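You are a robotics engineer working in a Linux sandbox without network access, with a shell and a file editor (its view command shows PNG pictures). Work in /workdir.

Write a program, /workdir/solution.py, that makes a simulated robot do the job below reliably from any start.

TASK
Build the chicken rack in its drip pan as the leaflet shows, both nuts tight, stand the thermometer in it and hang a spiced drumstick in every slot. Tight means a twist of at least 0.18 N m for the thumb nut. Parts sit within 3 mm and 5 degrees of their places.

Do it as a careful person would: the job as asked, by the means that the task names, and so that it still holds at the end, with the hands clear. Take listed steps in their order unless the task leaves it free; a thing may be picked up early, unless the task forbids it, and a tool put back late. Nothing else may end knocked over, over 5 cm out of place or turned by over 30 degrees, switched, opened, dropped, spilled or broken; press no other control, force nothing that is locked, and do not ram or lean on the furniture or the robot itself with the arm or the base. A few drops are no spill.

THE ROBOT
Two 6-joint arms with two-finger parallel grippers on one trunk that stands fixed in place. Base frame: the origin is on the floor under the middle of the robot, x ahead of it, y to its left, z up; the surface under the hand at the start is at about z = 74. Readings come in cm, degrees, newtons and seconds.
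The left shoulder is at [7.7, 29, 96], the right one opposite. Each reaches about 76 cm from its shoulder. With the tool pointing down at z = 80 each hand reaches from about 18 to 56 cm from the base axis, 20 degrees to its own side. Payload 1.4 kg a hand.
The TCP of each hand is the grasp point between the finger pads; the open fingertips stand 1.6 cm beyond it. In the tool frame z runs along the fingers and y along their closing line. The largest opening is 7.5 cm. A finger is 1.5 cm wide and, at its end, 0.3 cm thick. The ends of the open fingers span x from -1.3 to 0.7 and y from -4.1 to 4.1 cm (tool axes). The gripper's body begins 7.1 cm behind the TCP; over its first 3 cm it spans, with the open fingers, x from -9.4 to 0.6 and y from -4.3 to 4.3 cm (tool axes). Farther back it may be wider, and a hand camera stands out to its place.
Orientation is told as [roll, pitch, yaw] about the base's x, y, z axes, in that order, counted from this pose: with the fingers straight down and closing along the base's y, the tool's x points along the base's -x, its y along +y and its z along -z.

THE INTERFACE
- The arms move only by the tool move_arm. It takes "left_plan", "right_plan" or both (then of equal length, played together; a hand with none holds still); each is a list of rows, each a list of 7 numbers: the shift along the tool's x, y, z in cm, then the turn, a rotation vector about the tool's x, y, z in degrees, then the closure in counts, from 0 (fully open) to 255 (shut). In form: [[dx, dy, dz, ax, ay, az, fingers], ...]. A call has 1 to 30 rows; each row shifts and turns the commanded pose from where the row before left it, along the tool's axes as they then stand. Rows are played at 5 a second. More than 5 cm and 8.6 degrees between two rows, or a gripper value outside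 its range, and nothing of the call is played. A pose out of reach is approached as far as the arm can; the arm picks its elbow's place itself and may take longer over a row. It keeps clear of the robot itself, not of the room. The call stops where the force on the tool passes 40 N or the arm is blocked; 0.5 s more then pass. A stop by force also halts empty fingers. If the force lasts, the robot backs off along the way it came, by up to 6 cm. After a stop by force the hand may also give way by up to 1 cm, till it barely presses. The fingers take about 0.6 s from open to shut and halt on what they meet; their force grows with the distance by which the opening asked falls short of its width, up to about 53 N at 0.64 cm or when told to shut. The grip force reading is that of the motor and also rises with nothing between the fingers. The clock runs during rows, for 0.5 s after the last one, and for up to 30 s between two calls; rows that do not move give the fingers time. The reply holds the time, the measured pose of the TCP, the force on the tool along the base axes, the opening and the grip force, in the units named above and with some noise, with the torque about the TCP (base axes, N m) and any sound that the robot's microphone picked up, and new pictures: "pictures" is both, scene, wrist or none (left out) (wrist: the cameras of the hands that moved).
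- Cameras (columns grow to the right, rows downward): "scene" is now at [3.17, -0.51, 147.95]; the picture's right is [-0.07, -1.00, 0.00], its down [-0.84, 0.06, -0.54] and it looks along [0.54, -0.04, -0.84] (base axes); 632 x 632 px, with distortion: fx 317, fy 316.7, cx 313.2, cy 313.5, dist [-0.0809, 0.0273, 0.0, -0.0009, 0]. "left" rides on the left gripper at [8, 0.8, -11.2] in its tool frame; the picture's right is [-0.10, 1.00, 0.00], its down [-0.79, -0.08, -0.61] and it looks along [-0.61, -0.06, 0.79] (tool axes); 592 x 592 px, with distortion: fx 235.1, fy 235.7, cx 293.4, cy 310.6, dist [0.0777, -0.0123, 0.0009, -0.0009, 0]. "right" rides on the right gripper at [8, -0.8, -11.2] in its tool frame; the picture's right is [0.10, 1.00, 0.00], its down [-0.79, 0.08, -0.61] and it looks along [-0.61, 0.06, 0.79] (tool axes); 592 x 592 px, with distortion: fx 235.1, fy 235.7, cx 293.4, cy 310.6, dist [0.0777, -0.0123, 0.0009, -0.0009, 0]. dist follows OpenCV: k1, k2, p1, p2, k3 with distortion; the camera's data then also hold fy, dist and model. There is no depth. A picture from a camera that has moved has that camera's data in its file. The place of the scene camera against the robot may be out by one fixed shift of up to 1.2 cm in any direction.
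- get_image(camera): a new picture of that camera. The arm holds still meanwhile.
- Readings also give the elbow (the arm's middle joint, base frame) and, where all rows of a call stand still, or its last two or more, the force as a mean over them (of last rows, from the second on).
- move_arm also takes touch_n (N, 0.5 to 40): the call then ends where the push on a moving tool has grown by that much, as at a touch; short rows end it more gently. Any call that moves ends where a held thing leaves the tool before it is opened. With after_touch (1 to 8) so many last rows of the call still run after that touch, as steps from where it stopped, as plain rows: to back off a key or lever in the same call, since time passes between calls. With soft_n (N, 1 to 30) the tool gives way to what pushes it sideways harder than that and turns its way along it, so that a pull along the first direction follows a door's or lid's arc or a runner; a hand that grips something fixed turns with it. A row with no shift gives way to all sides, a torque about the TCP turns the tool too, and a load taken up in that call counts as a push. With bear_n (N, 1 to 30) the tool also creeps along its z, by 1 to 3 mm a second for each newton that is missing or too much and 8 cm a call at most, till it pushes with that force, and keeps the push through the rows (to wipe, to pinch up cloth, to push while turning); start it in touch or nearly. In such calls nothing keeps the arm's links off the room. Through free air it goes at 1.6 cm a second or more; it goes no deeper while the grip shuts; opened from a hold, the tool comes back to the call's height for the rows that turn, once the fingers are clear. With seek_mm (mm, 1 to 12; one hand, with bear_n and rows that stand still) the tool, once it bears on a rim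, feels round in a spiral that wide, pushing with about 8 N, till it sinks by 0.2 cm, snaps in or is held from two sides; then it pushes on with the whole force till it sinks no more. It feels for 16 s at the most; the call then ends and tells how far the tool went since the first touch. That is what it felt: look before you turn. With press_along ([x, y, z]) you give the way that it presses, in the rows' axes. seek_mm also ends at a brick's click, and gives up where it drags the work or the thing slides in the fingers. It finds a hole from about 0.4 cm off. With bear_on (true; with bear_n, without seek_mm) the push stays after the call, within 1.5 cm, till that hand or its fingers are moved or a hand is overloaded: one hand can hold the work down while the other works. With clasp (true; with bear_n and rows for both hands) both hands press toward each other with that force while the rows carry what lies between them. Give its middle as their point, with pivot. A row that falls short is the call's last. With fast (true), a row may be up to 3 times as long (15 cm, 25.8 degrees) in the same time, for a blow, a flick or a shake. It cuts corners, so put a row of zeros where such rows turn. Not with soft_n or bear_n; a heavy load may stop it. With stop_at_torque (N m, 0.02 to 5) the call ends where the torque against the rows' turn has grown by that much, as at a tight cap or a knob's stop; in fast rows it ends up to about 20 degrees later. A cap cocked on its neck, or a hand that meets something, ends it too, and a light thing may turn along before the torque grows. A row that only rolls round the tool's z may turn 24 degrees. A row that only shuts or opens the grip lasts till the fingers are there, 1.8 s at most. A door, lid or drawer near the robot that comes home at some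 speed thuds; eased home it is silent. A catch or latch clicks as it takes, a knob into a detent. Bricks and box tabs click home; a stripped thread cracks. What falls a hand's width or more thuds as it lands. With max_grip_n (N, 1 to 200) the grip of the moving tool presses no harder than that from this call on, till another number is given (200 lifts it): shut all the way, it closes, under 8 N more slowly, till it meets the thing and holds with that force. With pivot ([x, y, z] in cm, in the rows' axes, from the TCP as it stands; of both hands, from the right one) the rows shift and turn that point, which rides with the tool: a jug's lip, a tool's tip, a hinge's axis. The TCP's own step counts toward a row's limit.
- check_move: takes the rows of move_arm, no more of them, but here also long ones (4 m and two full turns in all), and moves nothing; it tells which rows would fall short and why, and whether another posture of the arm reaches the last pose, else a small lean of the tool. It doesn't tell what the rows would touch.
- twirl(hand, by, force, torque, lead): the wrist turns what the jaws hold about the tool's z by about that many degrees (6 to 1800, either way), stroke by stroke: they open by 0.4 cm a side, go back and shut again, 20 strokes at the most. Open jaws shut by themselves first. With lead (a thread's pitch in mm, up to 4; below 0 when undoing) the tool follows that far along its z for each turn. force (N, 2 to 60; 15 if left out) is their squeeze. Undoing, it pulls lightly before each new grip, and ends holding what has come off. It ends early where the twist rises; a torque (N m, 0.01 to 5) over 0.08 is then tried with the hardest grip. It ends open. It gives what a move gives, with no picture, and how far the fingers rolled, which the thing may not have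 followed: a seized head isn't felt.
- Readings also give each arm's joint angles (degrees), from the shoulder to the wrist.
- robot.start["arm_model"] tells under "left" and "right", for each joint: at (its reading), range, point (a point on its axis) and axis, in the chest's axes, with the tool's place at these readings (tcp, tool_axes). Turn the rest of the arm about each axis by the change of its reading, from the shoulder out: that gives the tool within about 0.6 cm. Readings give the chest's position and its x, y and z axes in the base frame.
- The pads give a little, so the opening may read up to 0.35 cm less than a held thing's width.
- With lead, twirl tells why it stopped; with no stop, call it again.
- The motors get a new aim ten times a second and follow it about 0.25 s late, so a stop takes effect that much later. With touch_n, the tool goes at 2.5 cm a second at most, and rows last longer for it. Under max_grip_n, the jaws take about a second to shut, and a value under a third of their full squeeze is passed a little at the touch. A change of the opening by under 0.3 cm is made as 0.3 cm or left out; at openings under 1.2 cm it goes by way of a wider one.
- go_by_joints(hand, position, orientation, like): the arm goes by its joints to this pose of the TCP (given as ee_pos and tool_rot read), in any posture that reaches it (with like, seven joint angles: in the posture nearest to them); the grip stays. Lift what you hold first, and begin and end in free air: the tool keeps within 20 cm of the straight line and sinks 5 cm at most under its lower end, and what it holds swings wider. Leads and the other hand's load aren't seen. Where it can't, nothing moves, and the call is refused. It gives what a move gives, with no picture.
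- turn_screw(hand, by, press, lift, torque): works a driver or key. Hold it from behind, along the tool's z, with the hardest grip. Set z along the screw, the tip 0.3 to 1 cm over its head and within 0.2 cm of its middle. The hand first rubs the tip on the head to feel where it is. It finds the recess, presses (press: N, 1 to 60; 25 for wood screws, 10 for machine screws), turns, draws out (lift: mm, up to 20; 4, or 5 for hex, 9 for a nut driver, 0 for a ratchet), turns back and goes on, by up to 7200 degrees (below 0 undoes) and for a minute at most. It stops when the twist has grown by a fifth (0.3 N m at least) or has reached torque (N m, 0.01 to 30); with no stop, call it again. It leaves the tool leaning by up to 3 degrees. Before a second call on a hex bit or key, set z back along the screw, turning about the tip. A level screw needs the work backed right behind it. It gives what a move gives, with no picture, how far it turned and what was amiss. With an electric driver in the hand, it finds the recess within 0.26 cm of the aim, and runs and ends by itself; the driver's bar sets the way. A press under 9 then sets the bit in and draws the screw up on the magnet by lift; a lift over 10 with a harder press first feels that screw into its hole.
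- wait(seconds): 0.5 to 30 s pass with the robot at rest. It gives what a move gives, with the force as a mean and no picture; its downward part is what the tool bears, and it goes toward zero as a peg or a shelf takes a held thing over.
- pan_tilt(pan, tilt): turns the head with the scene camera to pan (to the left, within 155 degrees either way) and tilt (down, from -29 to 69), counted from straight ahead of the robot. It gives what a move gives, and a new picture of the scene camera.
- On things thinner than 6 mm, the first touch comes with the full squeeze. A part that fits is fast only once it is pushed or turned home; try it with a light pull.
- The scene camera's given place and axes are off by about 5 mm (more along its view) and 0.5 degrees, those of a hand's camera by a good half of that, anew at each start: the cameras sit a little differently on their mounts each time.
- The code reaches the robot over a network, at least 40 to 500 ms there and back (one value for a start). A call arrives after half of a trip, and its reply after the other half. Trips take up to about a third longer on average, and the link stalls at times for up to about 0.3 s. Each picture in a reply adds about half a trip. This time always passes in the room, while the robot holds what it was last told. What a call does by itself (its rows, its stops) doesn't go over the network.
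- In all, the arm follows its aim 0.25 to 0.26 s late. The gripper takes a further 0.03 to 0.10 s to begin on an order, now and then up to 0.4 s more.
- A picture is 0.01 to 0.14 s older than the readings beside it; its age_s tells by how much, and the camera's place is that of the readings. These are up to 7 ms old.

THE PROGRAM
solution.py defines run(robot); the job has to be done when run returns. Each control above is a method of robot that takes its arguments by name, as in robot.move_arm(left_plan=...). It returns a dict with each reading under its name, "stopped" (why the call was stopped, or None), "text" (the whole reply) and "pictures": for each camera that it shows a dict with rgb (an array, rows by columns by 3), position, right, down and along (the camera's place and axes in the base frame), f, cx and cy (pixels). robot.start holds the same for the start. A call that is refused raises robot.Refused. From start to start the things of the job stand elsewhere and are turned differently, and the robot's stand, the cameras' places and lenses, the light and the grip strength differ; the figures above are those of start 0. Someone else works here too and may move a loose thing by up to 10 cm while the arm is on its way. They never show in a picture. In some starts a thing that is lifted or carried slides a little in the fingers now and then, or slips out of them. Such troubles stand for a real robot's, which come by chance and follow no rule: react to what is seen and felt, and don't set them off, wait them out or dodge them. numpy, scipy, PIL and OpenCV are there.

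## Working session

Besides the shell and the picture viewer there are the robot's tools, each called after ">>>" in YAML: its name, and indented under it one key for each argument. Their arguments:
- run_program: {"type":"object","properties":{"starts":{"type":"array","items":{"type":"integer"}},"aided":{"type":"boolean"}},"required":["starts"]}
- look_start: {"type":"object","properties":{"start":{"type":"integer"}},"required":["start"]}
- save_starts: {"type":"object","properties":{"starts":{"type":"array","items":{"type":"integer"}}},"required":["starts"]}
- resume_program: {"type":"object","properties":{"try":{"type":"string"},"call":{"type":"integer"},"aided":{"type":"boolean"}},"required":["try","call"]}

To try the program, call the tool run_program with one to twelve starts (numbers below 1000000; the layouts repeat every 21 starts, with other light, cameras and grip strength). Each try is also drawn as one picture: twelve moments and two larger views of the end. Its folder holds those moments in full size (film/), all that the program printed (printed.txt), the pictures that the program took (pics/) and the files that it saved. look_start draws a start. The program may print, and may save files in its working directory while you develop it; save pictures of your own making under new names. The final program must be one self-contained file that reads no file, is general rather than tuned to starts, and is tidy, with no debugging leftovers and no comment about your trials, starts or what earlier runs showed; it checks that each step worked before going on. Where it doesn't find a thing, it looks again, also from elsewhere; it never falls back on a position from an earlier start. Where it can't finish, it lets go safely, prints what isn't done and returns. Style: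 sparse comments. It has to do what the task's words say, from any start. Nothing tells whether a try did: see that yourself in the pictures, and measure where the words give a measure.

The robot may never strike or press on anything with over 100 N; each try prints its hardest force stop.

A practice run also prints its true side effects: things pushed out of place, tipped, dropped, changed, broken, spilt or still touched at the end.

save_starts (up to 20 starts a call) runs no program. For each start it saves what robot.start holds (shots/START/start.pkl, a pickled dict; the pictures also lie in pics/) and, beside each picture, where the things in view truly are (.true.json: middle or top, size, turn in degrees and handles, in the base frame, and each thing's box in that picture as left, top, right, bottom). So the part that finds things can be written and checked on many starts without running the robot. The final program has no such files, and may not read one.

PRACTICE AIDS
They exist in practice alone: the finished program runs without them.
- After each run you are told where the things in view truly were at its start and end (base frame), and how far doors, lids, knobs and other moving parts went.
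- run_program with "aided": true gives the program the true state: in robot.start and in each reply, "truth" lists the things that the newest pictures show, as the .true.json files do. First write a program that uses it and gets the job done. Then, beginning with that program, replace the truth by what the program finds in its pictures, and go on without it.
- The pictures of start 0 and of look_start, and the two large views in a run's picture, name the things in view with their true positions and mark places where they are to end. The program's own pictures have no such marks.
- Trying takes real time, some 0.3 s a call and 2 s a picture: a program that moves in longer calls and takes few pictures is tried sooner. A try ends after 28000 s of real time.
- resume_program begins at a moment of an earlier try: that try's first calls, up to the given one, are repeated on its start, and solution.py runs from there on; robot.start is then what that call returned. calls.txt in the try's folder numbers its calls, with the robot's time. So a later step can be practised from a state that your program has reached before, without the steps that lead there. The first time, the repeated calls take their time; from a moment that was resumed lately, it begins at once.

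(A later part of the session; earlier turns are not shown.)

```bash
cd /workdir; cat src/l_job*; cat x/full.py; cat x/dev.py
```

```text
# ---------------------------------------------------------------- the job

RAIL = FLOOR + SHOULDER
BOSS = 2.0
HANG = PLATE - 4.48
NUT_TRAVEL = 0.6
PITCH = 0.1
FREE_TURN = 0.88 * 360 * NUT_TRAVEL / PITCH
SNUG, ENOUGH, TIGHT = 0.1, 0.23, 0.33
PAN_RANGE = (35.0, 52.0)


def bridging(T, half, near, far):
    """The pose T with its near and far ends raised."""
    return T @ pose((near + far) / 2 * Z, Ry(math.degrees((near - far) / (2 * half))))


class Job(Carrier):
    turned = FREE_TURN

    def in_pan(self, *point):
        return self.world.pose(self.pan) @ pose(point)

    def post(self, end):
        return max(self.world.all('upright'), key=lambda t: end * t.local[0, 3])

    def across(self, height, level):
        """The pose midway between the uprights, as they stand at that height."""
        near, far = (apply(self.world.pose(self.post(end)), height * Z) for end in (-1, 1))
        T = self.in_pan(0, 0, level)
        return pose(np.r_[(near + far)[:2] / 2, T[2, 3]], Rz(heading(far - near) - heading(T[:, 0])) @ T[:3, :3])

    def watch(self, arm, points):
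        """Brings up the other hand for a second view; gives both cameras."""
        other = self.arms[arm.other]
        self.face(other, points, 16, 35, 15, np.mean(points, 0) - self.world.camera(arm.hand)[0][:3, 3])
        return [arm.hand, other.hand]

    def descent(self, tip):
        """The line along which a tip of the held thing goes down: that of the shoulder alone, if it is steep enough."""
        rates = self.hop.arm.rates(apply(self.hop.thing.local, tip))[:3, 1]
        return rates / rates[2] if angle(rates / rates[2], Z) < 17 else Z

    def level(self, T, tip):
        """Takes a tip of the held thing up or down to its height in that pose; it may touch."""
        arm, point = self.hop.arm, apply(self.hop.thing.local, tip)
        if self.descent(tip) is Z:
            arm.glide(self.aim(T), 0.25, 0 * Z, point)
        else:
            arm.dip(self.miss(T, tip)[2], point)

    def hover(self, entry, aside, cameras, within, tip):
        """Sets a tip of the held thing just over its place in the entry pose, or a little aside."""
        arm, thing, line = self.hop.arm, self.hop.thing, self.descent(tip)

        def place():
            return shifted(entry(), aside + 0.45 * line)

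        if self.miss(place(), tip)[2] > 0:
            arm.glide(self.aim(place()), point=apply(thing.local, tip))
        else:
            self.level(place(), tip)
        for _ in range(3):
            self.confirm(cameras, self.pan, thing)
            say('  over', self.miss(place(), tip))  # DEV
            if arm.settle(self.aim(place()), apply(thing.local, tip), within, line) < 2.5:
                break

    def seat(self, entry, cameras, within, tip=(0, 0, 0), size=(0.25, 0.25, 0), swing=0):
        """Lowers a tip of the held thing into the opening that it meets at the entry pose, feeling about if need be."""
        arm, thing = self.hop.arm, self.hop.thing

        def height():
            return self.miss(entry(), tip)[2]

        for attempt in range(7):
            self.hover(entry, 0.06 * math.sqrt(attempt) * (Rz(137 * attempt) @ X) * np.sign(size), cameras, within, tip)
            for k in range(2):
                if height() > -0.35:
                    self.level(shifted(entry(), -0.55 * Z), tip)
                    say('  down', self.miss(entry(), tip), arm.force, self.descent(tip))  # DEV
                if height() > -0.2 and not k and (swing or attempt % 2 or self.descent(tip) is Z or not size[0]):
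                    here = self.aim(shifted(entry(), (height() - 0.05) * Z))
                    arm.stir(here, apply(thing.local, tip), size, 0.6 + 0.1 * attempt, swing)
                    say('  stir', self.miss(entry(), tip), arm.force)  # DEV
            if height() < -0.3:
                self.confirm(cameras, self.pan, thing)
                say('  seen', self.miss(entry(), tip))  # DEV
                if height() < -0.25 and norm(self.miss(entry(), tip)[:2]) < 0.45:
                    return
        raise Trouble('the %s did not go in' % thing.kind)

    def leave(self, goal, cameras, tips, within):
        """Lets go of the held thing and checks that it sits in its place."""
        world, thing = self.world, self.hop.thing
        self.let_go(self.pan)
        self.jostle()
        world.loosen(thing, (0.08, 0.08, 0.15, 1, 0.7, 0.5))
        for _ in range(2):
            self.confirm(cameras, self.pan, thing)
            say('  left', *[gap(goal(), world.pose(thing), tip)[:3] for tip in tips])  # DEV
            if all((abs(gap(goal(), world.pose(thing), tip)[:3]) < within).all() for tip in tips):
                thing.done = True
                return thing
            world.unsettle(thing, 0.15)
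        raise Trouble('the %s does not sit right' % thing.kind)

    def jostle(self):
        """Allows for the play of the uprights in their seats."""
        for t in self.world.all('upright'):
            if t.done:
                self.world.loosen(t, (0.04, 0.04, 0, 0.03, 0.03, 0.3))

    def shift_pan(self, goal):
        world, T = self.world, self.world.pose(self.pan)
        way = [between(T, goal, 0.5), goal]
        hop = cheapest(self.hops(self.pan, self.options(self.pan, [T, T], 1.6), self.options(self.pan, way, 1.0), way))
        if not hop:
            raise Trouble('there is no grip on the pan')
        self.take(hop)
        hop.arm.glide(self.aim(goal), 0.4, 2 * unit(gap(T, goal)[:3]))
        self.let_go()
        T = world.pose(self.pan)
        world.put(self.pan, pose((*T[:2, 3], TABLE), Rz(heading(T[:, 0]))), lying(0.4, 1.5))
        self.confirm([hop.arm.hand], self.pan)

    def place_pan(self):
        """Draws the pan a little way, if that is needed to reach all of the rack."""
        T = self.world.pose(self.pan)
        if self.pan.done or PAN_RANGE[0] < T[0, 3] < PAN_RANGE[1]:
            return
        if self.hop:
            self.discard()
        way = np.clip(T[0, 3] + 4 * np.sign(PAN_RANGE[0] - T[0, 3]), PAN_RANGE[0], PAN_RANGE[1] + 1) - T[0, 3]
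        goals = [shifted(T, way * Rz(a) @ X) for a in range(-20, 21, 5)]
        self.shift_pan(max(goals, key=lambda goal: room_for(self.world, self.pan, goal)))
        self.pan.done = True

    def fit_upright(self, end):
        def goal():
            return self.in_pan(end * SPAN, 0, FLOOR)

        arm = self.bring('upright', lambda: from_above(goal()))
        cameras = self.watch(arm, apply(goal(), [(0, -4, 1), (0, 4, 1)]))
        self.confirm(cameras, self.pan, arm.load)
        self.seat(lambda: shifted(goal(), (SEAT - FLOOR) * Z), cameras, (0.07, 0.07, 0.25, 1, 1.5, 0.5))
        arm.glide(self.aim(goal()), 0.25, -Z)
        thing = self.leave(goal, cameras, [(0, -5, 0), (0, 5, 0), (0, 0, 8)], 0.3)
        self.world.assume(thing, lambda T: [*T[:2, 2], T[2, 3] - FLOOR], [0.001, 0.001, 0.03])

    def fit_brace(self):
        def goal(near=0.0, far=0.0):
            return bridging(self.across(CHEEK, FLOOR + FOOT + 0.6), 12.5, near, far)

        def way():
            return [goal() @ T for T in (pose((0, 4, 6), Ry(-13)), pose((0, 0, 5), Ry(-13)), pose(1.8 * Z), pose())]

        arm = self.bring('brace', way)
        cameras = self.watch(arm, apply(goal(), [(-12, 0, 1), (-10, 0, 3)]))
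        for k in (0, 1) if self.miss(goal())[2] > 4 else ():
            self.confirm(cameras, self.pan, arm.load)
            arm.glide(self.aim(way()[k]))
            arm.settle(self.aim(way()[k]), arm.load.local[:3, 3], (0.08, 0.2, 0.25, 2, 1, 0.7))
        self.confirm(cameras, self.pan, arm.load)
        self.seat(lambda: goal(1, 2.1), cameras, (0.12, 0.07, 0.25, 2, 0.8, 0.7), -12.5 * X, (0, 0.3, 0))
        cameras = self.watch(arm, apply(goal(), [(12, 0, 1), (10, 0, 1)]))
        self.hover(lambda: goal(0, 1), 0 * Z, cameras, (0.3, 0.15, 0.5, 2, 1.5, 1), 12.5 * X)
        arm.glide(self.aim(goal(0.1, 0.3)), 0.25, 0 * Z)

        # Loose between the fingers and led from side to side, it drops into its cradles.
        arm.jaws(arm.width + 0.5)
        for y in (0.6, -0.6, 0):
            arm.glide(self.aim(goal(0.2, 0.2) @ pose(y * Y)), 0.15, 0 * Z)
        self.world.put(arm.load, goal(), lying(0.1, 0.3), self.pan)
        self.leave(goal, cameras, [-12 * X, 12 * X], (0.6, 0.35, 0.75))

    def fit_rail(self):
        def goal():
            return self.across(STUD_TOP, RAIL)

        def onto(end, near, far):
            T = bridging(goal(), SPAN, near, far)
            return shifted(T, (apply(self.world.pose(self.post(end)), STUD_TOP * Z) - apply(T, end * SPAN * X)) * [1, 1, 0])

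        arm, stud = self.bring('rail', lambda: from_above(goal())), STUD_TOP - SHOULDER
        cameras = self.watch(arm, apply(goal(), [(-SPAN, 0, 1), (-SPAN, 0, -2), (-12, 0, 4)]))
        self.confirm(cameras, self.pan, arm.load)
        self.seat(lambda: onto(-1, stud, stud + 1.3), cameras, (0.04, 0.04, 0.25, 2, 0.8, 0.4), -SPAN * X)
        cameras = self.watch(arm, apply(goal(), [(SPAN, 0, 1), (SPAN, 0, -2), (12, 0, 2.5)]))
        self.seat(lambda: onto(1, 0.3, stud), cameras, (0.04, 0.04, 0.25, 2, 0.6, 0.7), SPAN * X)
        arm.glide(self.aim(goal()), 0.25, -Z)
        self.leave(goal, cameras, [(x, y, 0) for x in (-SPAN, SPAN) for y in (-2, 2)], 0.3)

    def rack_part(self, kind, point):
        return next((t for t in self.world.all(kind) if t.known and t.parent is self.pan and norm(t.local[:3, 3] - point) < 2), None)

    def feel_stud(self, entry, cameras):
        """Rests the held nut on the stud, beside its hole; gives its height there."""
        arm, nut = self.hop.arm, self.hop.thing
        self.hover(entry, 0.4 * Y, cameras, (0.15, 0.1, 0.3, 2, 2, 30), 0 * Z)
        for _ in range(2):
            self.level(shifted(entry(), 0.4 * Y - 0.55 * Z), 0 * Z)
        say('  felt', self.miss(entry()), arm.force)  # DEV
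        if self.miss(entry())[2] < -0.42:
            return 0
        self.world.unsettle(nut, 0.08)
        self.world.assume(nut, lambda T: gap(entry(), arm.tool @ T)[2:3], [0.05])
        self.confirm(cameras, self.pan, nut)
        say('  felt', self.miss(entry()), arm.force)  # DEV
        return self.miss(entry())[2]

    def fit_nut(self, end):
        def goal(height=0.0):
            return pose(apply(self.world.pose(self.post(end)), (SHOULDER + PLATE + height) * Z))

        nut = self.rack_part('nut', (end * SPAN, 0, RAIL + PLATE))
        if not nut or gap(goal(), self.world.pose(nut))[2] > NUT_TRAVEL + 0.3:
            arm = self.bring('nut', lambda: from_above(goal()))
            nut = arm.load
            cameras = self.watch(arm, apply(self.world.pose(nut), np.r_[1.5 * circle(6) + 0.7 * Z, [-0.5 * Z, -2.5 * Z]]))
            self.confirm(cameras, self.pan, nut)
            top = 1.08 + self.feel_stud(lambda: goal(1.15), cameras)
            first, last = sweep(arm, nut, goal()[:3, 3], inv(nut.local))
            swing = np.clip((first - last) / 2 - abs(wrap((first + last) / 2)), 5, 35)
            self.seat(lambda: goal(top), cameras, (0.04, 0.04, 0.25, 2, 2, 30), size=(0.17, 0.17, 0), swing=swing)
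            self.level(goal(top - 0.7), 0 * Z)
            say('  home', self.miss(goal(top)), arm.force)  # DEV
            self.turned = 0
            self.leave(lambda: goal(NUT_TRAVEL), cameras, [0 * Z, 2 * Z], 0.3).done = False
        self.tighten(nut, goal)

    def tighten(self, nut, goal):
        """Screws the nut down stroke by stroke, until the torque is well above what it was while it ran free."""
        world = self.world
        options = [(arm, grip.pose, *sweep(arm, nut, goal()[:3, 3], grip.pose))
                   for arm in self.arms.values() for grip in GRIPS['nut'] if grip.pose[2, 2] < -0.25]
        arm, grip, first, last = max(options, key=lambda o: min(o[2] - o[3], 200) * (150 - angle(o[1][:3, 2], -Z))
                                     - norm(o[0].tool[:3, 3] - goal()[:3, 3]))
        if first - last < 10:
            raise Trouble('the nut is out of reach')
        point, opening = inv(grip)[:3, 3], 4.2
        say('TURN', arm.hand, first, last, angle(grip[:3, 2], -Z))  # DEV

        def tool(a):
            return pose(world.pose(nut)[:3, 3], Rz(a)) @ grip

        def now():
            return (first + last) / 2 + wrap(heading((arm.tool @ inv(grip))[:, 0]) - (first + last) / 2)

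        def swing(to, rest=0, push=None):
            a = now()
            rows = 3 + int(max(abs(to - a) / 14, abs(arm.solve(tool(to)) - arm.q)[:5].max() / 5))
            arm.follow(arm.solve(np.array([tool(a + t * (to - a)) for t in eased(rows)])), rest, push, point,
                       fast=bool(abs(to - a) > 5 * rows))
            return a - now()

        def tight():
            return torques[-1] > TIGHT or sum(torque > ENOUGH for torque in torques[-9:]) > 4

        def screw():
            step = 8 if torques[-1] > SNUG else max(22, FREE_TURN - 1.5 * (first - last) - 100 - self.turned)
            step = max(swing(max(last, now() - step), 2, -Z), 4)
            self.turned += step
            nut.local = shifted(nut.local, -np.clip(gap(goal(), world.pose(nut))[2], 0, PITCH * step / 360) * Z)
            reading = arm.reply[arm.hand + '_ft_torque'][2]
            if self.turned < FREE_TURN and reading < 2 * TIGHT:
                idle.append((now(), reading))
            else:
                torques.append(reading - np.median([r for _, r in sorted(idle, key=lambda i: abs(i[0] - now()))[:3]] or 0.05))
            say('  stroke %.0f at %.0f sum %.0f' % (step, now(), self.turned), 'h %.2f' % gap(goal(), world.pose(nut))[2], gap(tool(now()), arm.tool, point)[:5], arm.force, arm.reply[arm.hand + '_ft_torque'], arm.width, '%.2f' % torques[-1])  # DEV

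        middle = (first + last) / 2
        away = unit(Z - tool(middle)[:3, 2])
        if arm.clearance(arm.solve(np.array([shifted(tool(a), BACK * away) for a in (first, middle, last)]))).min() < 2:
            self.park(self.arms[arm.other])
        arm.jaws(opening)
        arm.travel(arm.solve(shifted(tool(middle), BACK * away)))
        self.confirm([arm.hand], self.pan, nut)
        arm.glide(tool(middle))
        idle, torques, most = [], [0], max(self.turned, FREE_TURN) + 1200
        for stroke in itertools.count():
            swing(first)
            if stroke % 4 == 0:
                world.loosen(nut, (0.02, 0.02, 0.05, 0, 0, 0))
                self.look([arm.hand], self.pan)
                stud = apply(inv(world.pose(self.pan)), goal()[:3, 3])
                world.assume(nut, lambda T: [*T[:2, 2], *(T[:2, 3] - stud[:2])], [0.005, 0.005, 0.03, 0.03])
            arm.settle(tool(first), point, (0.15, 0.15, 0.15, 2, 2, 10))
            arm.jaws(0, 200 if self.turned + first - last > FREE_TURN else 30)
            if not 2.4 < arm.width < 3.2:
                nut.lost = True
                raise Trouble('the fingers missed the nut')
            while now() > last + 5 and not tight() and self.turned < most:
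                screw()
            arm.closure = round(255 * (1 - opening / OPEN))
            arm.follow([arm.q], 1, 0 * Z)
            if tight() or self.turned >= most:
                break
        say('TIGHT', '%.0f' % self.turned, '%.2f' % torques[-1], stroke)  # DEV
        arm.glide(shifted(arm.tool, BACK * unit(Z - arm.tool[:3, 2])))
        self.jostle()
        self.confirm([arm.hand], self.pan, nut)
        if not tight() or gap(goal(), world.pose(nut))[2] > 0.25:
            raise Trouble('the nut is not tight')
        nut.done = True

    def fit_thermometer(self):
        def goal(height=0.0):
            return pose(apply(self.world.pose(self.world.one('rail')), BOSS * Z) + (height - 2.95) * Z)

        arm = self.bring('thermometer', lambda: [goal(9.5), goal(4.5), goal()])
        cameras = self.watch(arm, apply(goal(), [3 * Z, 7 * Z]))
        self.confirm(cameras, self.pan, arm.load)
        if self.miss(goal())[2] > 6:
            self.seat(lambda: goal(7.1), cameras, (0.06, 0.06, 0.25, 2, 2, 30), -4.15 * Z)
        for height in (5, 3, 1.5, 0):
            arm.glide(self.aim(goal(height)), 0.4, 0 * Z)
            say('  down', self.miss(goal()), arm.force)  # DEV
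        self.leave(goal, cameras, [3.5 * Z], 0.3)

    def hang_drumstick(self, side, x):
        def goal(out=3.15, height=0.0):
            T = self.world.pose(self.world.one('rail'))
            return pose(apply(T, (x, side * out, 0)) + (HANG + height) * Z)

        arm, neck = self.bring('drumstick', lambda: [goal(out, 0.9) for out in (7.5, 5, 3.15)]), 3.6 * Z
        thing = arm.load
        self.confirm([arm.hand], self.pan, thing)
        arm.glide(self.aim(goal(5.8, 0.9)))
        self.confirm([arm.hand], self.pan, thing)
        arm.settle(self.aim(goal(5.8, 0.9)), apply(thing.local, neck), (0.1, 0.3, 0.15, 5, 5, 10))
        arm.glide(self.aim(goal(3.1, 0.9)), 0.5, 0 * Z)
        say('  in', self.miss(goal(), neck), arm.force)  # DEV
        if norm(self.miss(goal(), neck)[:2]) > 0.6:
            raise Trouble('the drumstick did not go into its slot')
        arm.dip(self.miss(goal(), neck)[2] - 0.2, apply(thing.local, neck))
        self.let_go(self.pan)
        self.world.put(thing, goal(), np.zeros(6), self.pan)
        self.world.loosen(thing, (0.1, 0.3, 0.1, 3, 3, 0), about=apply(goal(), KNOB * Z))
        self.confirm([arm.hand], self.pan, thing)
        say('  hung', gap(goal(), self.world.pose(thing), KNOB * Z))  # DEV
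        if (abs(gap(goal(), self.world.pose(thing), KNOB * Z)[:3]) > (0.5, 1.0, 0.5)).any():
            raise Trouble('the drumstick does not hang right')
        thing.done = True

    def steps(self):
        """The leaflet's steps: their names, the part and where it ends in the pan, and what does it."""
        ends = {1: 'far', -1: 'near'}
        for end in (1, -1):
            yield 'the %s upright' % ends[end], 'upright', (end * SPAN, 0, FLOOR), functools.partial(self.fit_upright, end)
        yield 'the brace', 'brace', (0, 0, FLOOR + FOOT + 0.6), self.fit_brace
        yield 'the rail', 'rail', (0, 0, RAIL), self.fit_rail
        for end in (-1, 1):
            yield 'the %s nut' % ends[end], 'nut', (end * SPAN, 0, RAIL + PLATE), functools.partial(self.fit_nut, end)
        yield 'the thermometer', 'thermometer', (0, 0, RAIL + BOSS - 2.95), self.fit_thermometer
        for n, (side, x) in enumerate(itertools.product((-1, 1), SLOTS[::-1]), 1):
            yield 'drumstick %d' % n, 'drumstick', (x, side * 3.3, RAIL + HANG), functools.partial(self.hang_drumstick, side, x)

    def open_steps(self):
        parts = [(name, self.rack_part(kind, point), action) for name, kind, point, action in self.steps()]
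        return {name: action for name, part, action in parts if not (part and part.done)}

    def attempt(self, action):
        try:
            action()
            return True
        except Trouble as trouble:
            self.trouble = trouble
            say('TROUBLE', trouble, [f.name + str(f.lineno) for f in traceback.extract_tb(trouble.__traceback__)[1:] if f.name[-1] != '2'])  # DEV
            return False

    def work(self):
        for hand in HANDS:
            self.world.see_fingers(self.world.view(hand, self.robot.start['pictures'][hand]))
        if any(self.attempt(self.survey) for _ in range(3)):
            self.build()

    def build(self):
        tries = collections.Counter()
        while self.open_steps():
            name, action = next(iter(self.open_steps().items()))
            tries[name] += 1
            if tries[name] > 4:
                break
            say('STEP', name, self.arms['right'].reply['time'], self.arms['left'].reply['time']); checkpoint(self, name)  # DEV
            if not (self.attempt(self.place_pan) and self.attempt(action)):
                any(self.attempt(self.recover) for _ in range(2))
        if self.hop:
            self.attempt(self.discard)
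        for arm in self.arms.values():
            self.attempt(functools.partial(self.park, arm))

def run(robot):
    r, j = begin(robot); t0=time.time()
    try: j.work()
    except Exception: say(traceback.format_exc()); print(traceback.format_exc()[-100:])
    say('END',list(j.open_steps()),'sim',j.arms['right'].reply['time'],'wall',time.time()-t0); print('open:',len(j.open_steps()))
    r.save()

# ---- development aids
import pickle, time, traceback
np.set_printoptions(precision=2, suppress=True, linewidth=190)
KIND={'drip pan':'pan','rack upright':'upright','cross brace':'brace','slotted rail':'rail','oven thermometer':'thermometer','spiced drumstick':'drumstick','thumb nut':'nut'}
MID={'pan':1,'upright':8.2,'brace':0,'rail':1,'thermometer':0,'drumstick':0,'nut':.9}
def true_pose(t):
    k=KIND[t['name']]
    R=Rz(t['yaw'])@Rx(t['tilt']) if k in('drumstick','thermometer') else Rz(t['yaw']+90)
    return k,pose(np.array(t['centre'])-R[:,2]*MID[k],R)
class Recorder:
    def __init__(s, robot):
        s.robot=robot; s.Refused=robot.Refused; s.start=robot.start; s.log=[('start',{},s.pack(robot.start))]
    def pack(s,r):
        r=dict(r)
        if r.get('pictures'): r['pictures']={c:{**p,'rgb':BASE[0]+len(getattr(s,'log')) if 'log' in vars(s) else None} for c,p in r['pictures'].items()}
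        return r
    def __getattr__(s,name):
        def f(**kw):
            r=getattr(s.robot,name)(**kw); s.log.append((name,kw,s.pack(r))); s.last=r; return r
        return f
    def save(s): pickle.dump(s.log,open('log.pkl','wb'))
def room18(w,truth):
    for t in truth:
        k,T=true_pose(t); w.put(next(a for a in w.all(k) if not a.known),T,lying(.04,.3))
    w.put(w.one('leaflet'),pose((59.96,-11.95,74),Rz(3.03)),lying(.3,.5)); w.put(w.one('block'),pose((50,-41,74)),lying(.1,.5))
    w.put(w.all('board')[0],pose((40.5,-25.65,74),Rz(1)),lying(.3,.5)); w.put(w.all('board')[1],pose((38.4,18.4,74),Rz(-2.7)),lying(.3,.5)); w.put(w.one('table'),pose((53,-3,74)),lying(.5,.2))
LOG=open('dbg.txt','w'); REC=[]
def say(*a):
    print('%4d'%(len(REC[0].log)-1+BASE[0] if REC else 0),*a,file=LOG,flush=True)
def off(w,t,truth):
    T=w.pose(t); c=[U for k,U in map(true_pose,[a for a in truth or [] if a['name'] in KIND]) if k==t.kind and norm(U[:3,3]-T[:3,3])<5]
    if not c: return None
    m=[0,0,MID[t.kind]]; return min((apply(T,m)-apply(U,m) for U in c),key=norm)
def report(w,truth):
    for t in w.things:
        if t.kind!='drumstick' or not t.known: say('  ',t.kind,t.known and (w.pose(t)[:3,3],round(heading(w.pose(t)[:,0])),off(w,t,truth)))
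def instrument(j,r):
    REC.append(r); w=j.world; look=j.look
    def look2(cameras,*things,**k):
        pre=snapshot(j); A=[w.pose(h) for h in cameras if h!='scene']; L=[t.local for t in things]; t0=time.time(); s=look(cameras,*things,**k); t0=time.time()-t0
        say('see',''.join(c[0] for c in cameras),'inn',*['%.2f'%norm(gap(a,w.pose(h))[:3]) for a,h in zip(A,[c for c in cameras if c!='scene'])],' '.join('%s%d'%(t.kind[:2],min(9,v*10)) for t,v in s.items() if t.kind not in('drumstick','board','leaflet') and t not in things),'d'+''.join('%d'%min(9,v*10) for t,v in s.items() if t.kind=='drumstick' and t not in things),
            *['| %s %.2f moved %.2f/%.1f'%(t.kind[:2],s.get(t,-1),norm(gap(l,t.local)[:3]),norm(gap(l,t.local)[3:])) for t,l in zip(things,L)],*[off(w,t,r.last.get('truth'))-off(w,j.pan,r.last.get('truth')) for t in things if t is not j.pan and off(w,t,r.last.get('truth')) is not None and off(w,j.pan,r.last.get('truth')) is not None])
        for i,view in zip(range(-len(cameras),0),list(j.views)[-len(cameras):]):
            r.log[i][2]['world']=([(t.known,t.parent if not isinstance(t.parent,Thing) else w.things.index(t.parent),t.local) for t in w.things],w.x.copy(),view.readings,w.mount)
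        if any(s.get(t,1)<.7 or norm(gap(l,t.local)[:3])>.3 for t,l in zip(things,L)): r.log[-1][2]['pre']=pre
        return s
    j.look=look2
    plan=j.plan
    def plan2(things,way):
        t0=time.time(); hop=plan(things,way); thing=hop.thing; T=w.pose(thing)@hop.take.spin@hop.grip.pose; U=hop.way[-1]@hop.give.spin@hop.grip.pose
        say('PLAN' if hop.way is way else 'DETOUR',thing.kind,'%.0fs'%(time.time()-t0),hop.arm.hand,'w',hop.grip.width,'%.1f'%hop.take.opening,'at',T[:3,3].round(),'q',hop.arm.solve(T).round(),'to',U[:3,3].round(),'q',hop.arm.solve(U).round(),'cost %.1f %.1f %.1f'%(hop.take.cost,hop.give.cost,hop.cost)); return hop
    j.plan=plan2
    for a in j.arms.values():
        def wrap_(a=a,jaws=a.jaws,call=a.call):
            def jaws2(*x,**k): jaws(*x,**k); x[0]==0 and LOUD[0]<50 and say('jaws',x,a.width,a.reply[a.hand+'_grasp_force'])
            def call2(*x,**k):
                s=call(*x,**k); extra=[l for l in a.reply['text'].split('\n') if not l.startswith(('left_','right_','time','chest','head','left joints','right joints'))]
                if extra or s: say('TEXT',s,extra)
                return s
            def settle2(goal,point=(0,0,0),*x,settle=a.settle,**k):
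                n=len(r.log); f=a.follow; L=[gap(goal,a.tool,point)]
                def f2(*y,**z): f(*y,**z); L.append(gap(goal,a.tool,point))
                a.follow=f2
                try: return settle(goal,point,*x,**k)
                finally:
                    del a.follow; len(L)>LOUD[0] and say("settle",*[l[:3] for l in L])
            a.jaws=jaws2; a.call=call2; a.settle=settle2
        wrap_()
    global find
    f0=find
    def find2(w,views,thing,*a,**k):
        t0=time.time(); f=f0(w,views,thing,*a,**k); g=[]
        for s,T in f:
            if all(norm(T[:3,3]-U[:3,3])>4 for _,U in g): g.append((s,T))
        say('find',thing.kind,'%.0fs'%(time.time()-t0),' '.join('%.2f(%.0f,%.0f)'%(s,T[0,3],T[1,3]) for s,T in g[:len(w.all(thing.kind))+2][-4:])); return f
    find=find2
def stare(j,arm,point,way,near,far=None,spread=12):
    w=j.world; n=6000; rng=w.rng; d=unit(unit(way)+rng.normal(size=(n,3))*math.radians(spread)); x=unit(np.cross(rng.normal(size=(n,3)),d))
    C=np.tile(np.eye(4),(n,1,1)); C[:,:3,:3]=np.stack([x,np.cross(d,x),d],-1)@Rx(rng.uniform(-40,-5,n)); r=rng.uniform(near,far or near+3,n); C[:,:3,3]=point-d*r[:,None]
    Q=arm.solve(C@inv(w.mount[arm.hand])); ok=spare(Q).min(1)>2; Q,d,r=Q[ok],d[ok],r[ok]; ok=arm.clearance(Q,load=arm.load)>1.2; Q,d,r=Q[ok],d[ok],r[ok]
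    arm.travel(Q[np.argmin(strain(Q)+20*(1-d@unit(way))+4*r/near)])
def snapshot(j):
    w=j.world; n=len(REC[0].log)-1+BASE[0]; idx=lambda p:w.things.index(p) if isinstance(p,Thing) else p
    return pickle.dumps(dict(n=n,things=[{**{k:v for k,v in vars(t).items() if k!='shape'},'parent':idx(t.parent)} for t in w.things],
           w={k:v for k,v in vars(w).items() if k not in('things','see')},arms={h:{k:({x:y for x,y in v.items() if x!='pictures'} if k=='reply' else v) for k,v in vars(a).items() if k not in('robot','world') and not callable(v)} for h,a in j.arms.items()},
           job={k:v for k,v in vars(j).items() if isinstance(v,(int,float,np.ndarray,str))},hop=j.hop and (j.hop.cost,idx(j.hop.thing),j.hop.arm.hand,tuple(j.hop.grip),tuple(j.hop.take),tuple(j.hop.give),j.hop.way)))
def checkpoint(j,name):
    n=len(REC[0].log)-1+BASE[0]; open('ck%d.pkl'%n,'wb').write(snapshot(j))
BASE=[0]; LOUD=[2]
def restore(j,path):
    if '@' in path: path,i=path.split('@'); d=pickle.loads(pickle.load(open(path+'/log.pkl','rb'))[int(i)][2]['ck'])
    else: d=pickle.load(open(path,'rb'))
    w=j.world; vars(w).update(d['w']); BASE[0]=d['n']; vars(j).update(d['job'])
    for t,v in zip(w.things,d['things']):
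        vars(t).update(v)
        if isinstance(t.parent,int): t.parent=w.things[t.parent]
    for h,a in j.arms.items(): vars(a).update(d['arms'][h])
    h=d.get('hop'); j.hop=h and Hop(h[0],w.things[h[1]],j.arms[h[2]],Grip(*h[3]),Reach(*h[4]),Reach(*h[5]),h[6])
def begin(robot,resume=None):
    r=Recorder(robot)
    if resume:
        s=pickle.load(open('/workdir/shots/0/start.pkl','rb')); r.start={**s,**{k:v for k,v in robot.start.items() if k!='pictures'}}
    j=Job(r)
    if resume: restore(j,'/workdir/runs/'+resume)
    instrument(j,r); return r,j
```

```bash
cd /workdir; cat src/f_world*
```

```text
# ---------------------------------------------------------------- what is known of the room

PLAY_SD = np.array([0.06, 0.06, 0.07, 0.12, 0.12, 0.1])
SLACK = np.array([0.15, 0.08, 0.06, 0.07, 0.1, 0.08])
ARM_ERRORS = {
    'offset': (0, [1.0, 1.0, 1.0, 1.8, 1.8, 1.8]),
    'play': (0, PLAY_SD),
    'slack': (SLACK, 0.7 * SLACK),
    'sag': ([0, 0.04, 0.05, 0.5, 0.5, 0], [0, 0.04, 0.05, 0.3, 0.3, 0]),
    'base': (0, [0.5, 0.5, 0.4, 0.6, 0.6, 0.1]),
    'mount': (0, [0.2, 0.2, 0.35, 0.25, 0.25, 0.25]),
}
HEAD_SD = np.array([0.6, 0.6, 0.9, 0.5, 0.5, 0.5])
SURE = 0.75
PAD = (0, 0, 0.8)
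ROUND = ('nut', 'thermometer', 'drumstick')
MASS = {'pan': 0, 'upright': 0.15, 'brace': 0.1, 'rail': 0.4, 'drumstick': 0.08, 'thermometer': 0.03, 'nut': 0.01}
BALANCE = {'upright': 4.5, 'drumstick': -1.9, 'thermometer': 3.3}


def twist(x):
    return pose(x[:3], turn(x[3:]))


def twist_of(T):
    return np.r_[T[:3, 3], turn_of(T)]


def adjoint(T):
    A = np.zeros((6, 6))
    A[:3, :3] = A[3:, 3:] = T[:3, :3]
    A[:3, 3:] = np.radians(np.cross(T[:3, 3], T[:3, :3].T).T)
    return A


def tool_pose(reply, hand):
    roll, pitch, yaw = reply[hand + '_tool_rot']
    return pose(reply[hand + '_ee_pos'], Rz(yaw) @ Ry(pitch) @ Rx(roll) @ DOWN)


def lying(shift, spin):
    return np.array([shift, shift, 0.02, 0.05, 0.05, spin])


class Thing:
    def __init__(self, kind, slot):
        self.kind, self.shape, self.slot = kind, SHAPES[kind], slot
        self.local = np.eye(4)
        self.parent = None
        self.known = self.lost = self.done = False


class Match:
    """The edge points of one thing in one picture."""

    def __init__(self, thing, shape, points, relative, J):
        self.thing, self.shape, self.points, self.relative, self.J = thing, shape, points, relative, J
        self.share = self.firm = 0.0

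    def linearise(self, view, x):
        M = self.relative @ twist(x)
        P = apply(M, self.points[:, :3])
        self.uv, D = view.slope(P)
        D = D @ M[:3, :3]
        piece = np.einsum('nij,nj->ni', D, self.points[:, 3:6])
        normal = unit(piece[:, ::-1] * [1, -1])
        outward = np.einsum('nij,nj->ni', D, self.points[:, 6:9])
        self.normal = normal * np.where((normal * outward).sum(1) < 0, -1, 1)[:, None]
        self.length = np.minimum(np.linalg.norm(piece, axis=1) / 4, 1)
        self.flow = np.concatenate([D, np.radians(np.cross(self.points[:, None, :3], D))], 2)
        self.A = np.einsum('ni,nij->nj', self.normal, self.flow)
        self.noise = np.hypot(0.6, self.shape.rough * view.f[0] / P[:, 2])

    def spread(self, cov):
        return np.sqrt(np.maximum(np.einsum('ni,ij,nj->n', self.A, cov, self.A), 0))

    def measure(self, view, reach):
        """Normal equations for the pose; a common outward bias of the edges is left free."""
        reach = np.maximum(reach, 2.5 * self.noise)
        offset, clear = view.find_edges(self.uv, self.normal, self.points[:, 9], reach)
        scale = np.maximum(self.noise, reach / 3)
        weight = self.length * clear / (1 + (offset / scale / 1.5) ** 2) ** 2 / (1.3 * scale) ** 2
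        self.good = (abs(offset) < 1.8 * self.noise) & (clear > 0.2)
        ways = self.length[:, None] * (self.normal @ circle(16)[:8, :2].T) ** 2
        self.share = self.length @ self.good / self.length.sum()
        self.firm = min(self.share, 0.1 + ((self.good @ ways + 0.7) / (ways.sum(0) + 0.7)).min())
        A = np.c_[self.A, 0.7 * self.noise]
        H, g = A.T @ (weight[:, None] * A), A.T @ (weight * offset)
        k = H[:6, 6] / (H[6, 6] + 1)
        return H[:6, :6] - np.outer(k, H[6, :6]), g[:6] - k * g[6]


class World:
    """One Kalman filter over the errors of the arms and cameras and the poses of all things."""

    def __init__(self, start):
        self.size = 0
        self.rng = np.random.default_rng(0)
        self.slots = {(h, part): self.reserve() for h in HANDS for part in ARM_ERRORS}
        self.slots['head'] = self.reserve()
        counts = {'upright': 2, 'nut': 2, 'board': 2, 'drumstick': 2 * len(SLOTS)}
        self.things = [Thing(kind, self.reserve()) for kind in SHAPES for _ in range(counts.get(kind, 1))]
        self.x = np.zeros(self.size)
        sd = np.zeros(self.size)
        sd[self.slots['head']] = HEAD_SD
        self.q, self.told, self.width, self.mount = {}, {}, {}, {}
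        self.side = {h: np.zeros(6) for h in HANDS}
        for h in HANDS:
            for part, prior in ARM_ERRORS.items():
                self.x[self.slots[h, part]], sd[self.slots[h, part]] = prior
        self.P = np.diag(sd ** 2)
        self.read(start)
        self.head = camera_pose(start['pictures']['scene'])
        for h in HANDS:
            self.mount[h] = inv(self.told[h]) @ camera_pose(start['pictures'][h])

    def reserve(self):
        self.size += 6
        return slice(self.size - 6, self.size)

    def all(self, kind):
        return [t for t in self.things if t.kind == kind]

    def one(self, kind):
        return self.all(kind)[0]

    def held(self, hand):
        return next((t for t in self.things if t.known and t.parent == hand), None)

    def read(self, reply):
        for h in HANDS:
            self.note(h, tool_pose(reply, h), np.delete(np.array(reply[h + '_joint angles'], float), 2), 0.3)
            self.width[h] = float(reply[h + '_width'])

    def note(self, hand, T, q, weight):
        """Takes in the tool's pose as read, with joint angles that count by the given weight."""
        F, trust = forward(hand, q), np.array([4, 4, 4, 1, 1, 1])
        J = jacobian(hand, q, F[:3, 3]) * trust[:, None]
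        q = q + np.linalg.solve(J.T @ J + weight * np.eye(6), J.T @ (gap(F, T) * trust))
        if hand in self.q:
            moved = np.maximum(abs(q - self.q[hand]) - 0.06, 0)
            self.shake(hand, moved / 3 + moved.max() / 15)
            self.side[hand] = np.clip(self.side[hand] + (q - self.q[hand]) / (SLACK + 0.05), -1, 1)
        self.q[hand], self.told[hand] = q, T

    def shake(self, hand, amount):
        keep, i = np.exp(-amount * np.ones(6)), self.slots[hand, 'play']
        self.x[i] *= keep
        self.P[i] *= keep[:, None]
        self.P[:, i] *= keep
        self.P[i, i] += np.diag((1 - keep ** 2) * PLAY_SD ** 2)

    def torque(self, hand, q):
        load = self.held(hand)
        return weight_torque(hand, q) + (MASS[load.kind] * self.burden(hand, q) if load else 0)

    def burden(self, hand, q):
        """The joints' torques for each kilogram of what the hand holds."""
        load = self.held(hand)
        return force_torque(hand, q, -9.81 * Z, apply(load.local, BALANCE.get(load.kind, 0) * Z)) if load else np.zeros(6)

    def error(self, hand, part):
        return self.x[self.slots[hand, part]]

    def joint_error(self, hand, q, side=None):
        return (self.error(hand, 'offset') + self.error(hand, 'play') + self.error(hand, 'sag') * self.torque(hand, q)
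                - self.error(hand, 'slack') * (self.side[hand] if side is None else side))

    def base(self, hand):
        return pose(shoulder(hand)) @ twist(self.error(hand, 'base')) @ pose(-shoulder(hand))

    def joints(self, hand):
        return self.q[hand] + self.joint_error(hand, self.q[hand])

    def frame(self, what):
        """The pose of a thing, a hand or the room, and how it hangs on the state."""
        if isinstance(what, Thing):
            return self.attached(self.frame(what.parent), what.local, what.slot)
        J = np.zeros((6, self.size))
        if what is None:
            return np.eye(4), J
        q = self.joints(what)
        T = forward(what, q)
        own = np.kron(np.eye(2), T[:3, :3].T) @ jacobian(what, q, T[:3, 3])
        J[:, self.slots[what, 'offset']] = J[:, self.slots[what, 'play']] = own
        J[:, self.slots[what, 'sag']] = own * self.torque(what, q)
        J[:, self.slots[what, 'slack']] = -own * self.side[what]
        J[:, self.slots[what, 'base']] = adjoint(inv(T) @ pose(shoulder(what)))
        return self.base(what) @ T, J

    @staticmethod
    def attached(frame, local, slot):
        J = adjoint(inv(local)) @ frame[1]
        J[:, slot] += np.eye(6)
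        return frame[0] @ local, J

    def camera(self, name):
        if name == 'scene':
            i = self.slots['head']
            return self.attached(self.frame(None), self.head @ twist(self.x[i]), i)
        i = self.slots[name, 'mount']
        return self.attached(self.frame(name), self.mount[name] @ twist(self.x[i]), i)

    def pose(self, what):
        if isinstance(what, Thing):
            return self.pose(what.parent) @ what.local
        return np.eye(4) if what is None else self.base(what) @ forward(what, self.joints(what))

    def relative(self, thing, to):
        (T, J), (B, K) = self.frame(thing), self.frame(to)
        return inv(B) @ T, J - adjoint(inv(T) @ B) @ K

    def doubt(self, thing, to, point=(0, 0, 0)):
        """Standard deviations, in base axes, of where a point of the thing is against another frame."""
        J = self.pose(thing)[:3, :3] @ (adjoint(inv(pose(point))) @ self.relative(thing, to)[1])[:3]
        return np.sqrt(np.diag(J @ self.P @ J.T))

    def put(self, thing, T, sd, parent=None):
        thing.local, thing.parent, thing.known = inv(self.pose(parent)) @ T, parent, True
        self.P[thing.slot] = 0
        self.P[:, thing.slot] = 0
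        self.loosen(thing, sd)

    def loosen(self, thing, sd, axes=np.eye(3), about=None):
        """Adds doubt along and about the given axes, which stand at the thing's origin or at a given point."""
        T = self.pose(thing)
        A = adjoint(inv(T) @ pose(T[:3, 3] if about is None else about, axes)) * np.asarray(sd, float)
        self.P[thing.slot, thing.slot] += A @ A.T

    def hand_over(self, thing, parent):
        local, J = self.relative(thing, parent)
        self.P[thing.slot] = J @ self.P
        self.P[:, thing.slot] = self.P @ J.T
        thing.local, thing.parent = local, parent

    def respin(self, thing, spin):
        """Turns the frame of a thing that looks the same after that turn."""
        A = adjoint(inv(spin))
        self.P[thing.slot] = A @ self.P[thing.slot]
        self.P[:, thing.slot] = self.P[:, thing.slot] @ A.T
        thing.local = thing.local @ spin

    def assume(self, thing, miss, sd):
        """Takes it as measured that miss(the thing's pose in its parent) is zero."""
        r = np.asarray(miss(thing.local), float)
        J = np.zeros((len(r), self.size))
        J[:, thing.slot] = np.array([miss(thing.local @ twist(1e-3 * e)) - r for e in np.eye(6)]).T * 1e3
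        K = self.P @ J.T @ np.linalg.inv(J @ self.P @ J.T + np.diag(np.square(sd)))
        self.correct(-K @ r, K @ J @ self.P)

    def correct(self, change, gained):
        self.P -= (gained + gained.T) / 2
        self.x += change
        for t in self.things:
            t.local = t.local @ twist(change[t.slot])

    def state(self):
        return self.x.copy(), self.P.copy(), [t.local for t in self.things]

    def restore(self, state):
        self.x[:], self.P[:] = state[:2]
        for t, local in zip(self.things, state[2]):
            t.local = local

    def unsettle(self, thing, size, jump=0.0):
        """Allows for a slide of about that size in the fingers or on the ground, from a random start."""
        T, sd = pose(self.pose(thing)[:3, 3]), lying(1, min(40 / thing.shape.extent, 12)) * [1, 1, 0, 0, 0, 1]
        if thing.parent in HANDS:
            T, sd = self.pose(thing.parent) @ pose(PAD), np.array([1, 0.15, 1, 2, 12, 2])
            sd[3:] *= 2.5 if thing.kind in ROUND else 1
        elif thing.parent:
            sd = np.array([1, 1, 1, 4, 4, 4])
        own = inv(self.pose(thing)) @ T
        thing.local = thing.local @ twist(twist_of(own @ twist(self.rng.normal(size=6) * sd * jump) @ inv(own)))
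        self.loosen(thing, sd * size, T[:3, :3], T[:3, 3])

    def overlap(self, thing):
        """How deep the edges of a thing lie in other things."""
        P = apply(self.pose(thing), thing.shape.edges[:, :3])
        others = [t for t in self.things if t.known and thing not in (t, t.parent)]
        return -min(t.shape.distance(apply(inv(self.pose(t)), P), np.zeros(len(P))).min(initial=0) for t in others)

    def match(self, views, skip=(), search=True):
        """Fits the things to the pictures; gives the share of edges found for each one that is in sight."""
        sums = collections.defaultdict(lambda: np.zeros(2))
        for view in views:
            for m in self.see(view, skip, search):
                sums[m.thing] += math.sqrt(m.length.sum()) * np.array([m.firm, 1])
        return {thing: found / size for thing, (found, size) in sums.items() if size > 2.5}

    def follow(self, views, things, tries=(0.1, 0.1, 0.2, 0.2, 0.3, 0.3, 0.5, 0.5, 0.8, 0.8)):
        """Like match, but the given things may have slid, and are sought nearby if they fit badly."""
        for thing in things:
            self.unsettle(thing, 0.02)
        before, seen = self.state(), self.match(views)
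        doubtful = [t for t in things if seen.get(t, 1) < SURE]
        if doubtful:
            self.restore(before)
            self.match(views, doubtful)
        for thing in doubtful:
            before, others = self.state(), [t for t in self.things if t is not thing]
            best = self.match(views, others).get(thing, 0) + 0.06, self.state()
            sunk = self.overlap(thing) + 0.05
            for k, size in enumerate(tries):
                if best[0] < SURE + 0.04:
                    self.restore(before)
                    self.unsettle(thing, size, size * (k % 2))
                    self.match(views[::-1 if k % 2 else 1], others)
                    state = self.state()
                    score = self.match(views, others, False).get(thing, 0) - 0.05 * size - 0.7 * max(self.overlap(thing) - sunk, 0)
                    best = max(best, (score, state), key=lambda b: b[0])
            self.restore(best[1])
            seen[thing] = best[0]
        return seen

    def then(self, view):
        """The same room, with the arms as they stood for that picture."""
        past = copy.copy(self)
        past.q, past.side, past.width, past.head = view.readings
        return past

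    def view(self, camera, picture):
        view = View(camera, picture)
        if camera == 'scene':
            self.head = view.told
        else:
            self.note(camera, view.told @ inv(self.mount[camera]), self.q[camera], 0.1)
        view.readings = dict(self.q), dict(self.side), dict(self.width), self.head
        return view

    def hidden(self, camera, eye, P, but=None):
        out = self.behind_robot(camera, eye, P)
        for t in self.things:
            if t.known and t is not but:
                B = inv(self.pose(t))
                out |= t.shape.hides(apply(B, eye), apply(B, P))
        return out

    def behind_robot(self, camera, eye, P):
        out = STAND.hides(eye, P, 1.0 * (camera == 'scene'))
        for h in HANDS:
            T, (_, points, axes) = self.pose(h), chain(h, self.joints(h))
            grow = 0.1 if h == camera else 0.4
            out |= gripper_shape(round(self.width[h], 1)).hides(apply(inv(T), eye), apply(inv(T), P), grow)
            if h != camera:
                balls, D = arm_balls(h, points, axes) - eye, P - eye
                t = np.clip(balls @ D.T / (D * D).sum(1), 0, 1)
                out |= (np.linalg.norm(t[..., None] * D - balls[:, None], axis=2) < ARM_RADII[:, None]).any(0)
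        return out

    def matches(self, view, skip):
        C, K = self.camera(view.camera)
        found = []
        for t in self.things:
            if t.known and t not in skip and (t.kind != 'table' or view.camera == 'scene'):
                T, J = self.frame(t)
                M = inv(C) @ T
                E = t.shape.outline(inv(M)[:3, 3])
                E = E[view.inside(apply(M, E[:, :3]))]
                ends = view.project(apply(M, E[:, :3] + E[:, 3:6])) - view.project(apply(M, E[:, :3]))
                share = np.clip(np.linalg.norm(ends, axis=1) / 2.5, 1e-3, 1)
                E[:, 3:6] /= share[:, None]
                E = E[np.diff(np.floor(np.cumsum(share)), prepend=0) > 0]
                found.append(Match(t, t.shape, E, M, J - adjoint(inv(M)) @ K))
        if not found:
            return []
        hidden = self.hidden(view.camera, C[:3, 3], np.vstack([apply(C @ m.relative, m.points[:, :3]) for m in found]))
        for m, mask in zip(found, np.split(hidden, np.cumsum([len(m.points) for m in found]))):
            m.points = m.points[~mask]
        return [m for m in found if len(m.points) >= 8]

    def see_fingers(self, view):
        """Learns from the open fingers in the picture how a hand's camera sits on its mount."""
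        hand, i = view.camera, self.slots[view.camera, 'mount']
        mount, shape = self.mount[hand] @ twist(self.x[i]), gripper_shape(OPEN)
        J = np.zeros((6, self.size))
        J[:, i] = -adjoint(mount)
        match = Match(None, shape, np.c_[shape.edges[:, :9], shape.edges[:, 12]], inv(mount), J)
        self.fit(view, [match], 0.6)
        return match.firm

    def see(self, view, skip=(), search=True):
        matches = self.matches(view, skip)
        if matches:
            self.fit(view, matches, 0.4, search)
        return matches

    def fit(self, view, matches, enough, search=True):
        J = np.vstack([m.J for m in matches])
        jitter = []
        for m in matches:
            P = m.points[:, :3]
            shift = 0.3 * m.shape.rough + 0.15 * norm(apply(m.relative, P.mean(0))) / view.f[0]
            A = adjoint(pose(P.mean(0))) * np.repeat([shift, math.degrees(shift / (norm(P.std(0)) + 0.5))], 3)
            jitter.append(A @ A.T)
        S = J @ self.P @ J.T + block_diag(*jitter)
        blocks = [slice(6 * k, 6 * k + 6) for k in range(len(matches))]
        x, eye = np.zeros(len(S)), np.eye(len(S))

        def solve(x, reach, use):
            H, g = np.zeros_like(S), np.zeros(len(S))
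            for m, i in zip(matches, blocks):
                m.linearise(view, x[i])
                own, pull = m.measure(view, np.full(len(m.points), reach))
                if use(m):
                    H[i, i], g[i] = own, pull + own @ x[i]
            cov = np.linalg.solve(eye + S @ H, S)
            return cov @ g, cov, H

        # First the errors that shift the whole picture, then those of single things.
        x = self.search(view, matches, blocks, x, S) if search else x
        own = {m: self.P[m.thing.slot, m.thing.slot] if m.thing else S for m in matches}
        steady = [m for m in matches if not search or np.mean(m.spread(own[m])) < 3] or matches
        for reach in (6, 4, 3):
            x, cov, _ = solve(x, reach, lambda m: m in steady and (reach > 3 or m.share > 0.25))
        for m, i in zip(matches, blocks):
            if m not in steady:
                x = self.search(view, [m], [i], x, cov)
        for reach in (4, 3, 2.2):
            x, _, _ = solve(x, reach, lambda m: True)
        for reach in (2, 1.8):
            x, _, H = solve(x, reach, lambda m: m.firm > enough)
        if sum(m.length.sum() * (m.share - enough) for m in matches) > 0:
            G = self.P @ J.T
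            self.correct(G @ np.linalg.solve(S, x), G @ np.linalg.solve(eye + H @ S, H) @ G.T)
        else:
            for m in matches:
                m.firm = min(m.firm, enough)

    def search(self, view, matches, blocks, start, cov):
        """A random search, narrowing round by round, for the likely errors that lay the edges on the picture's."""
        values, vectors = np.linalg.eigh((cov + cov.T) / 2)
        root = vectors * np.sqrt(np.maximum(values, 0))
        for m, i in zip(matches, blocks):
            m.linearise(view, start[i])
        flow = np.vstack([m.flow @ root[i] for m, i in zip(matches, blocks)])
        pick = self.rng.permutation(len(flow))[:350]
        uv, normal, length, look = (np.concatenate(v)[pick] for v in zip(
            *[(m.uv, m.normal, m.length, m.points[:, 9]) for m in matches]))
        _, sizes, ways = np.linalg.svd(np.einsum('ni,nij->nj', normal, flow[pick]), full_matrices=False)
        sizes = sizes[:8] / math.sqrt(len(pick))
        sizes = sizes[sizes > 0.6]
        if not len(sizes):
            return start
        ways = ways[:len(sizes)]
        flow = (flow[pick] @ ways.T).reshape(-1, len(sizes))
        weights = (field_weights(normal, look) * (length / length.sum())[:, None]).astype(np.float32).ravel()
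        best = np.zeros((1, len(sizes)))
        for blur, step in ((5, 99), (5, 6), (2.5, 4), (2.5, 2), (1.2, 1.5), (1.2, 0.7)):
            blur = min(blur, 5 if sizes[0] > 5 else 2.5 if sizes[0] > 2 else 1.2)
            steps = self.rng.normal(size=(400, len(sizes))) * np.minimum(1.2, step / sizes / math.sqrt(len(sizes)))
            tries = np.r_[best, best[self.rng.integers(len(best), size=400)] + steps]
            seen = view.at(view.edge_field(blur), uv + (tries @ flow.T).reshape(len(tries), -1, 2))
            score = seen.reshape(len(tries), -1) @ weights - 0.004 * (tries ** 2).sum(1)
            best = tries[np.argsort(-score)[:12]]
        return start + root @ ways.T @ best[0]
```

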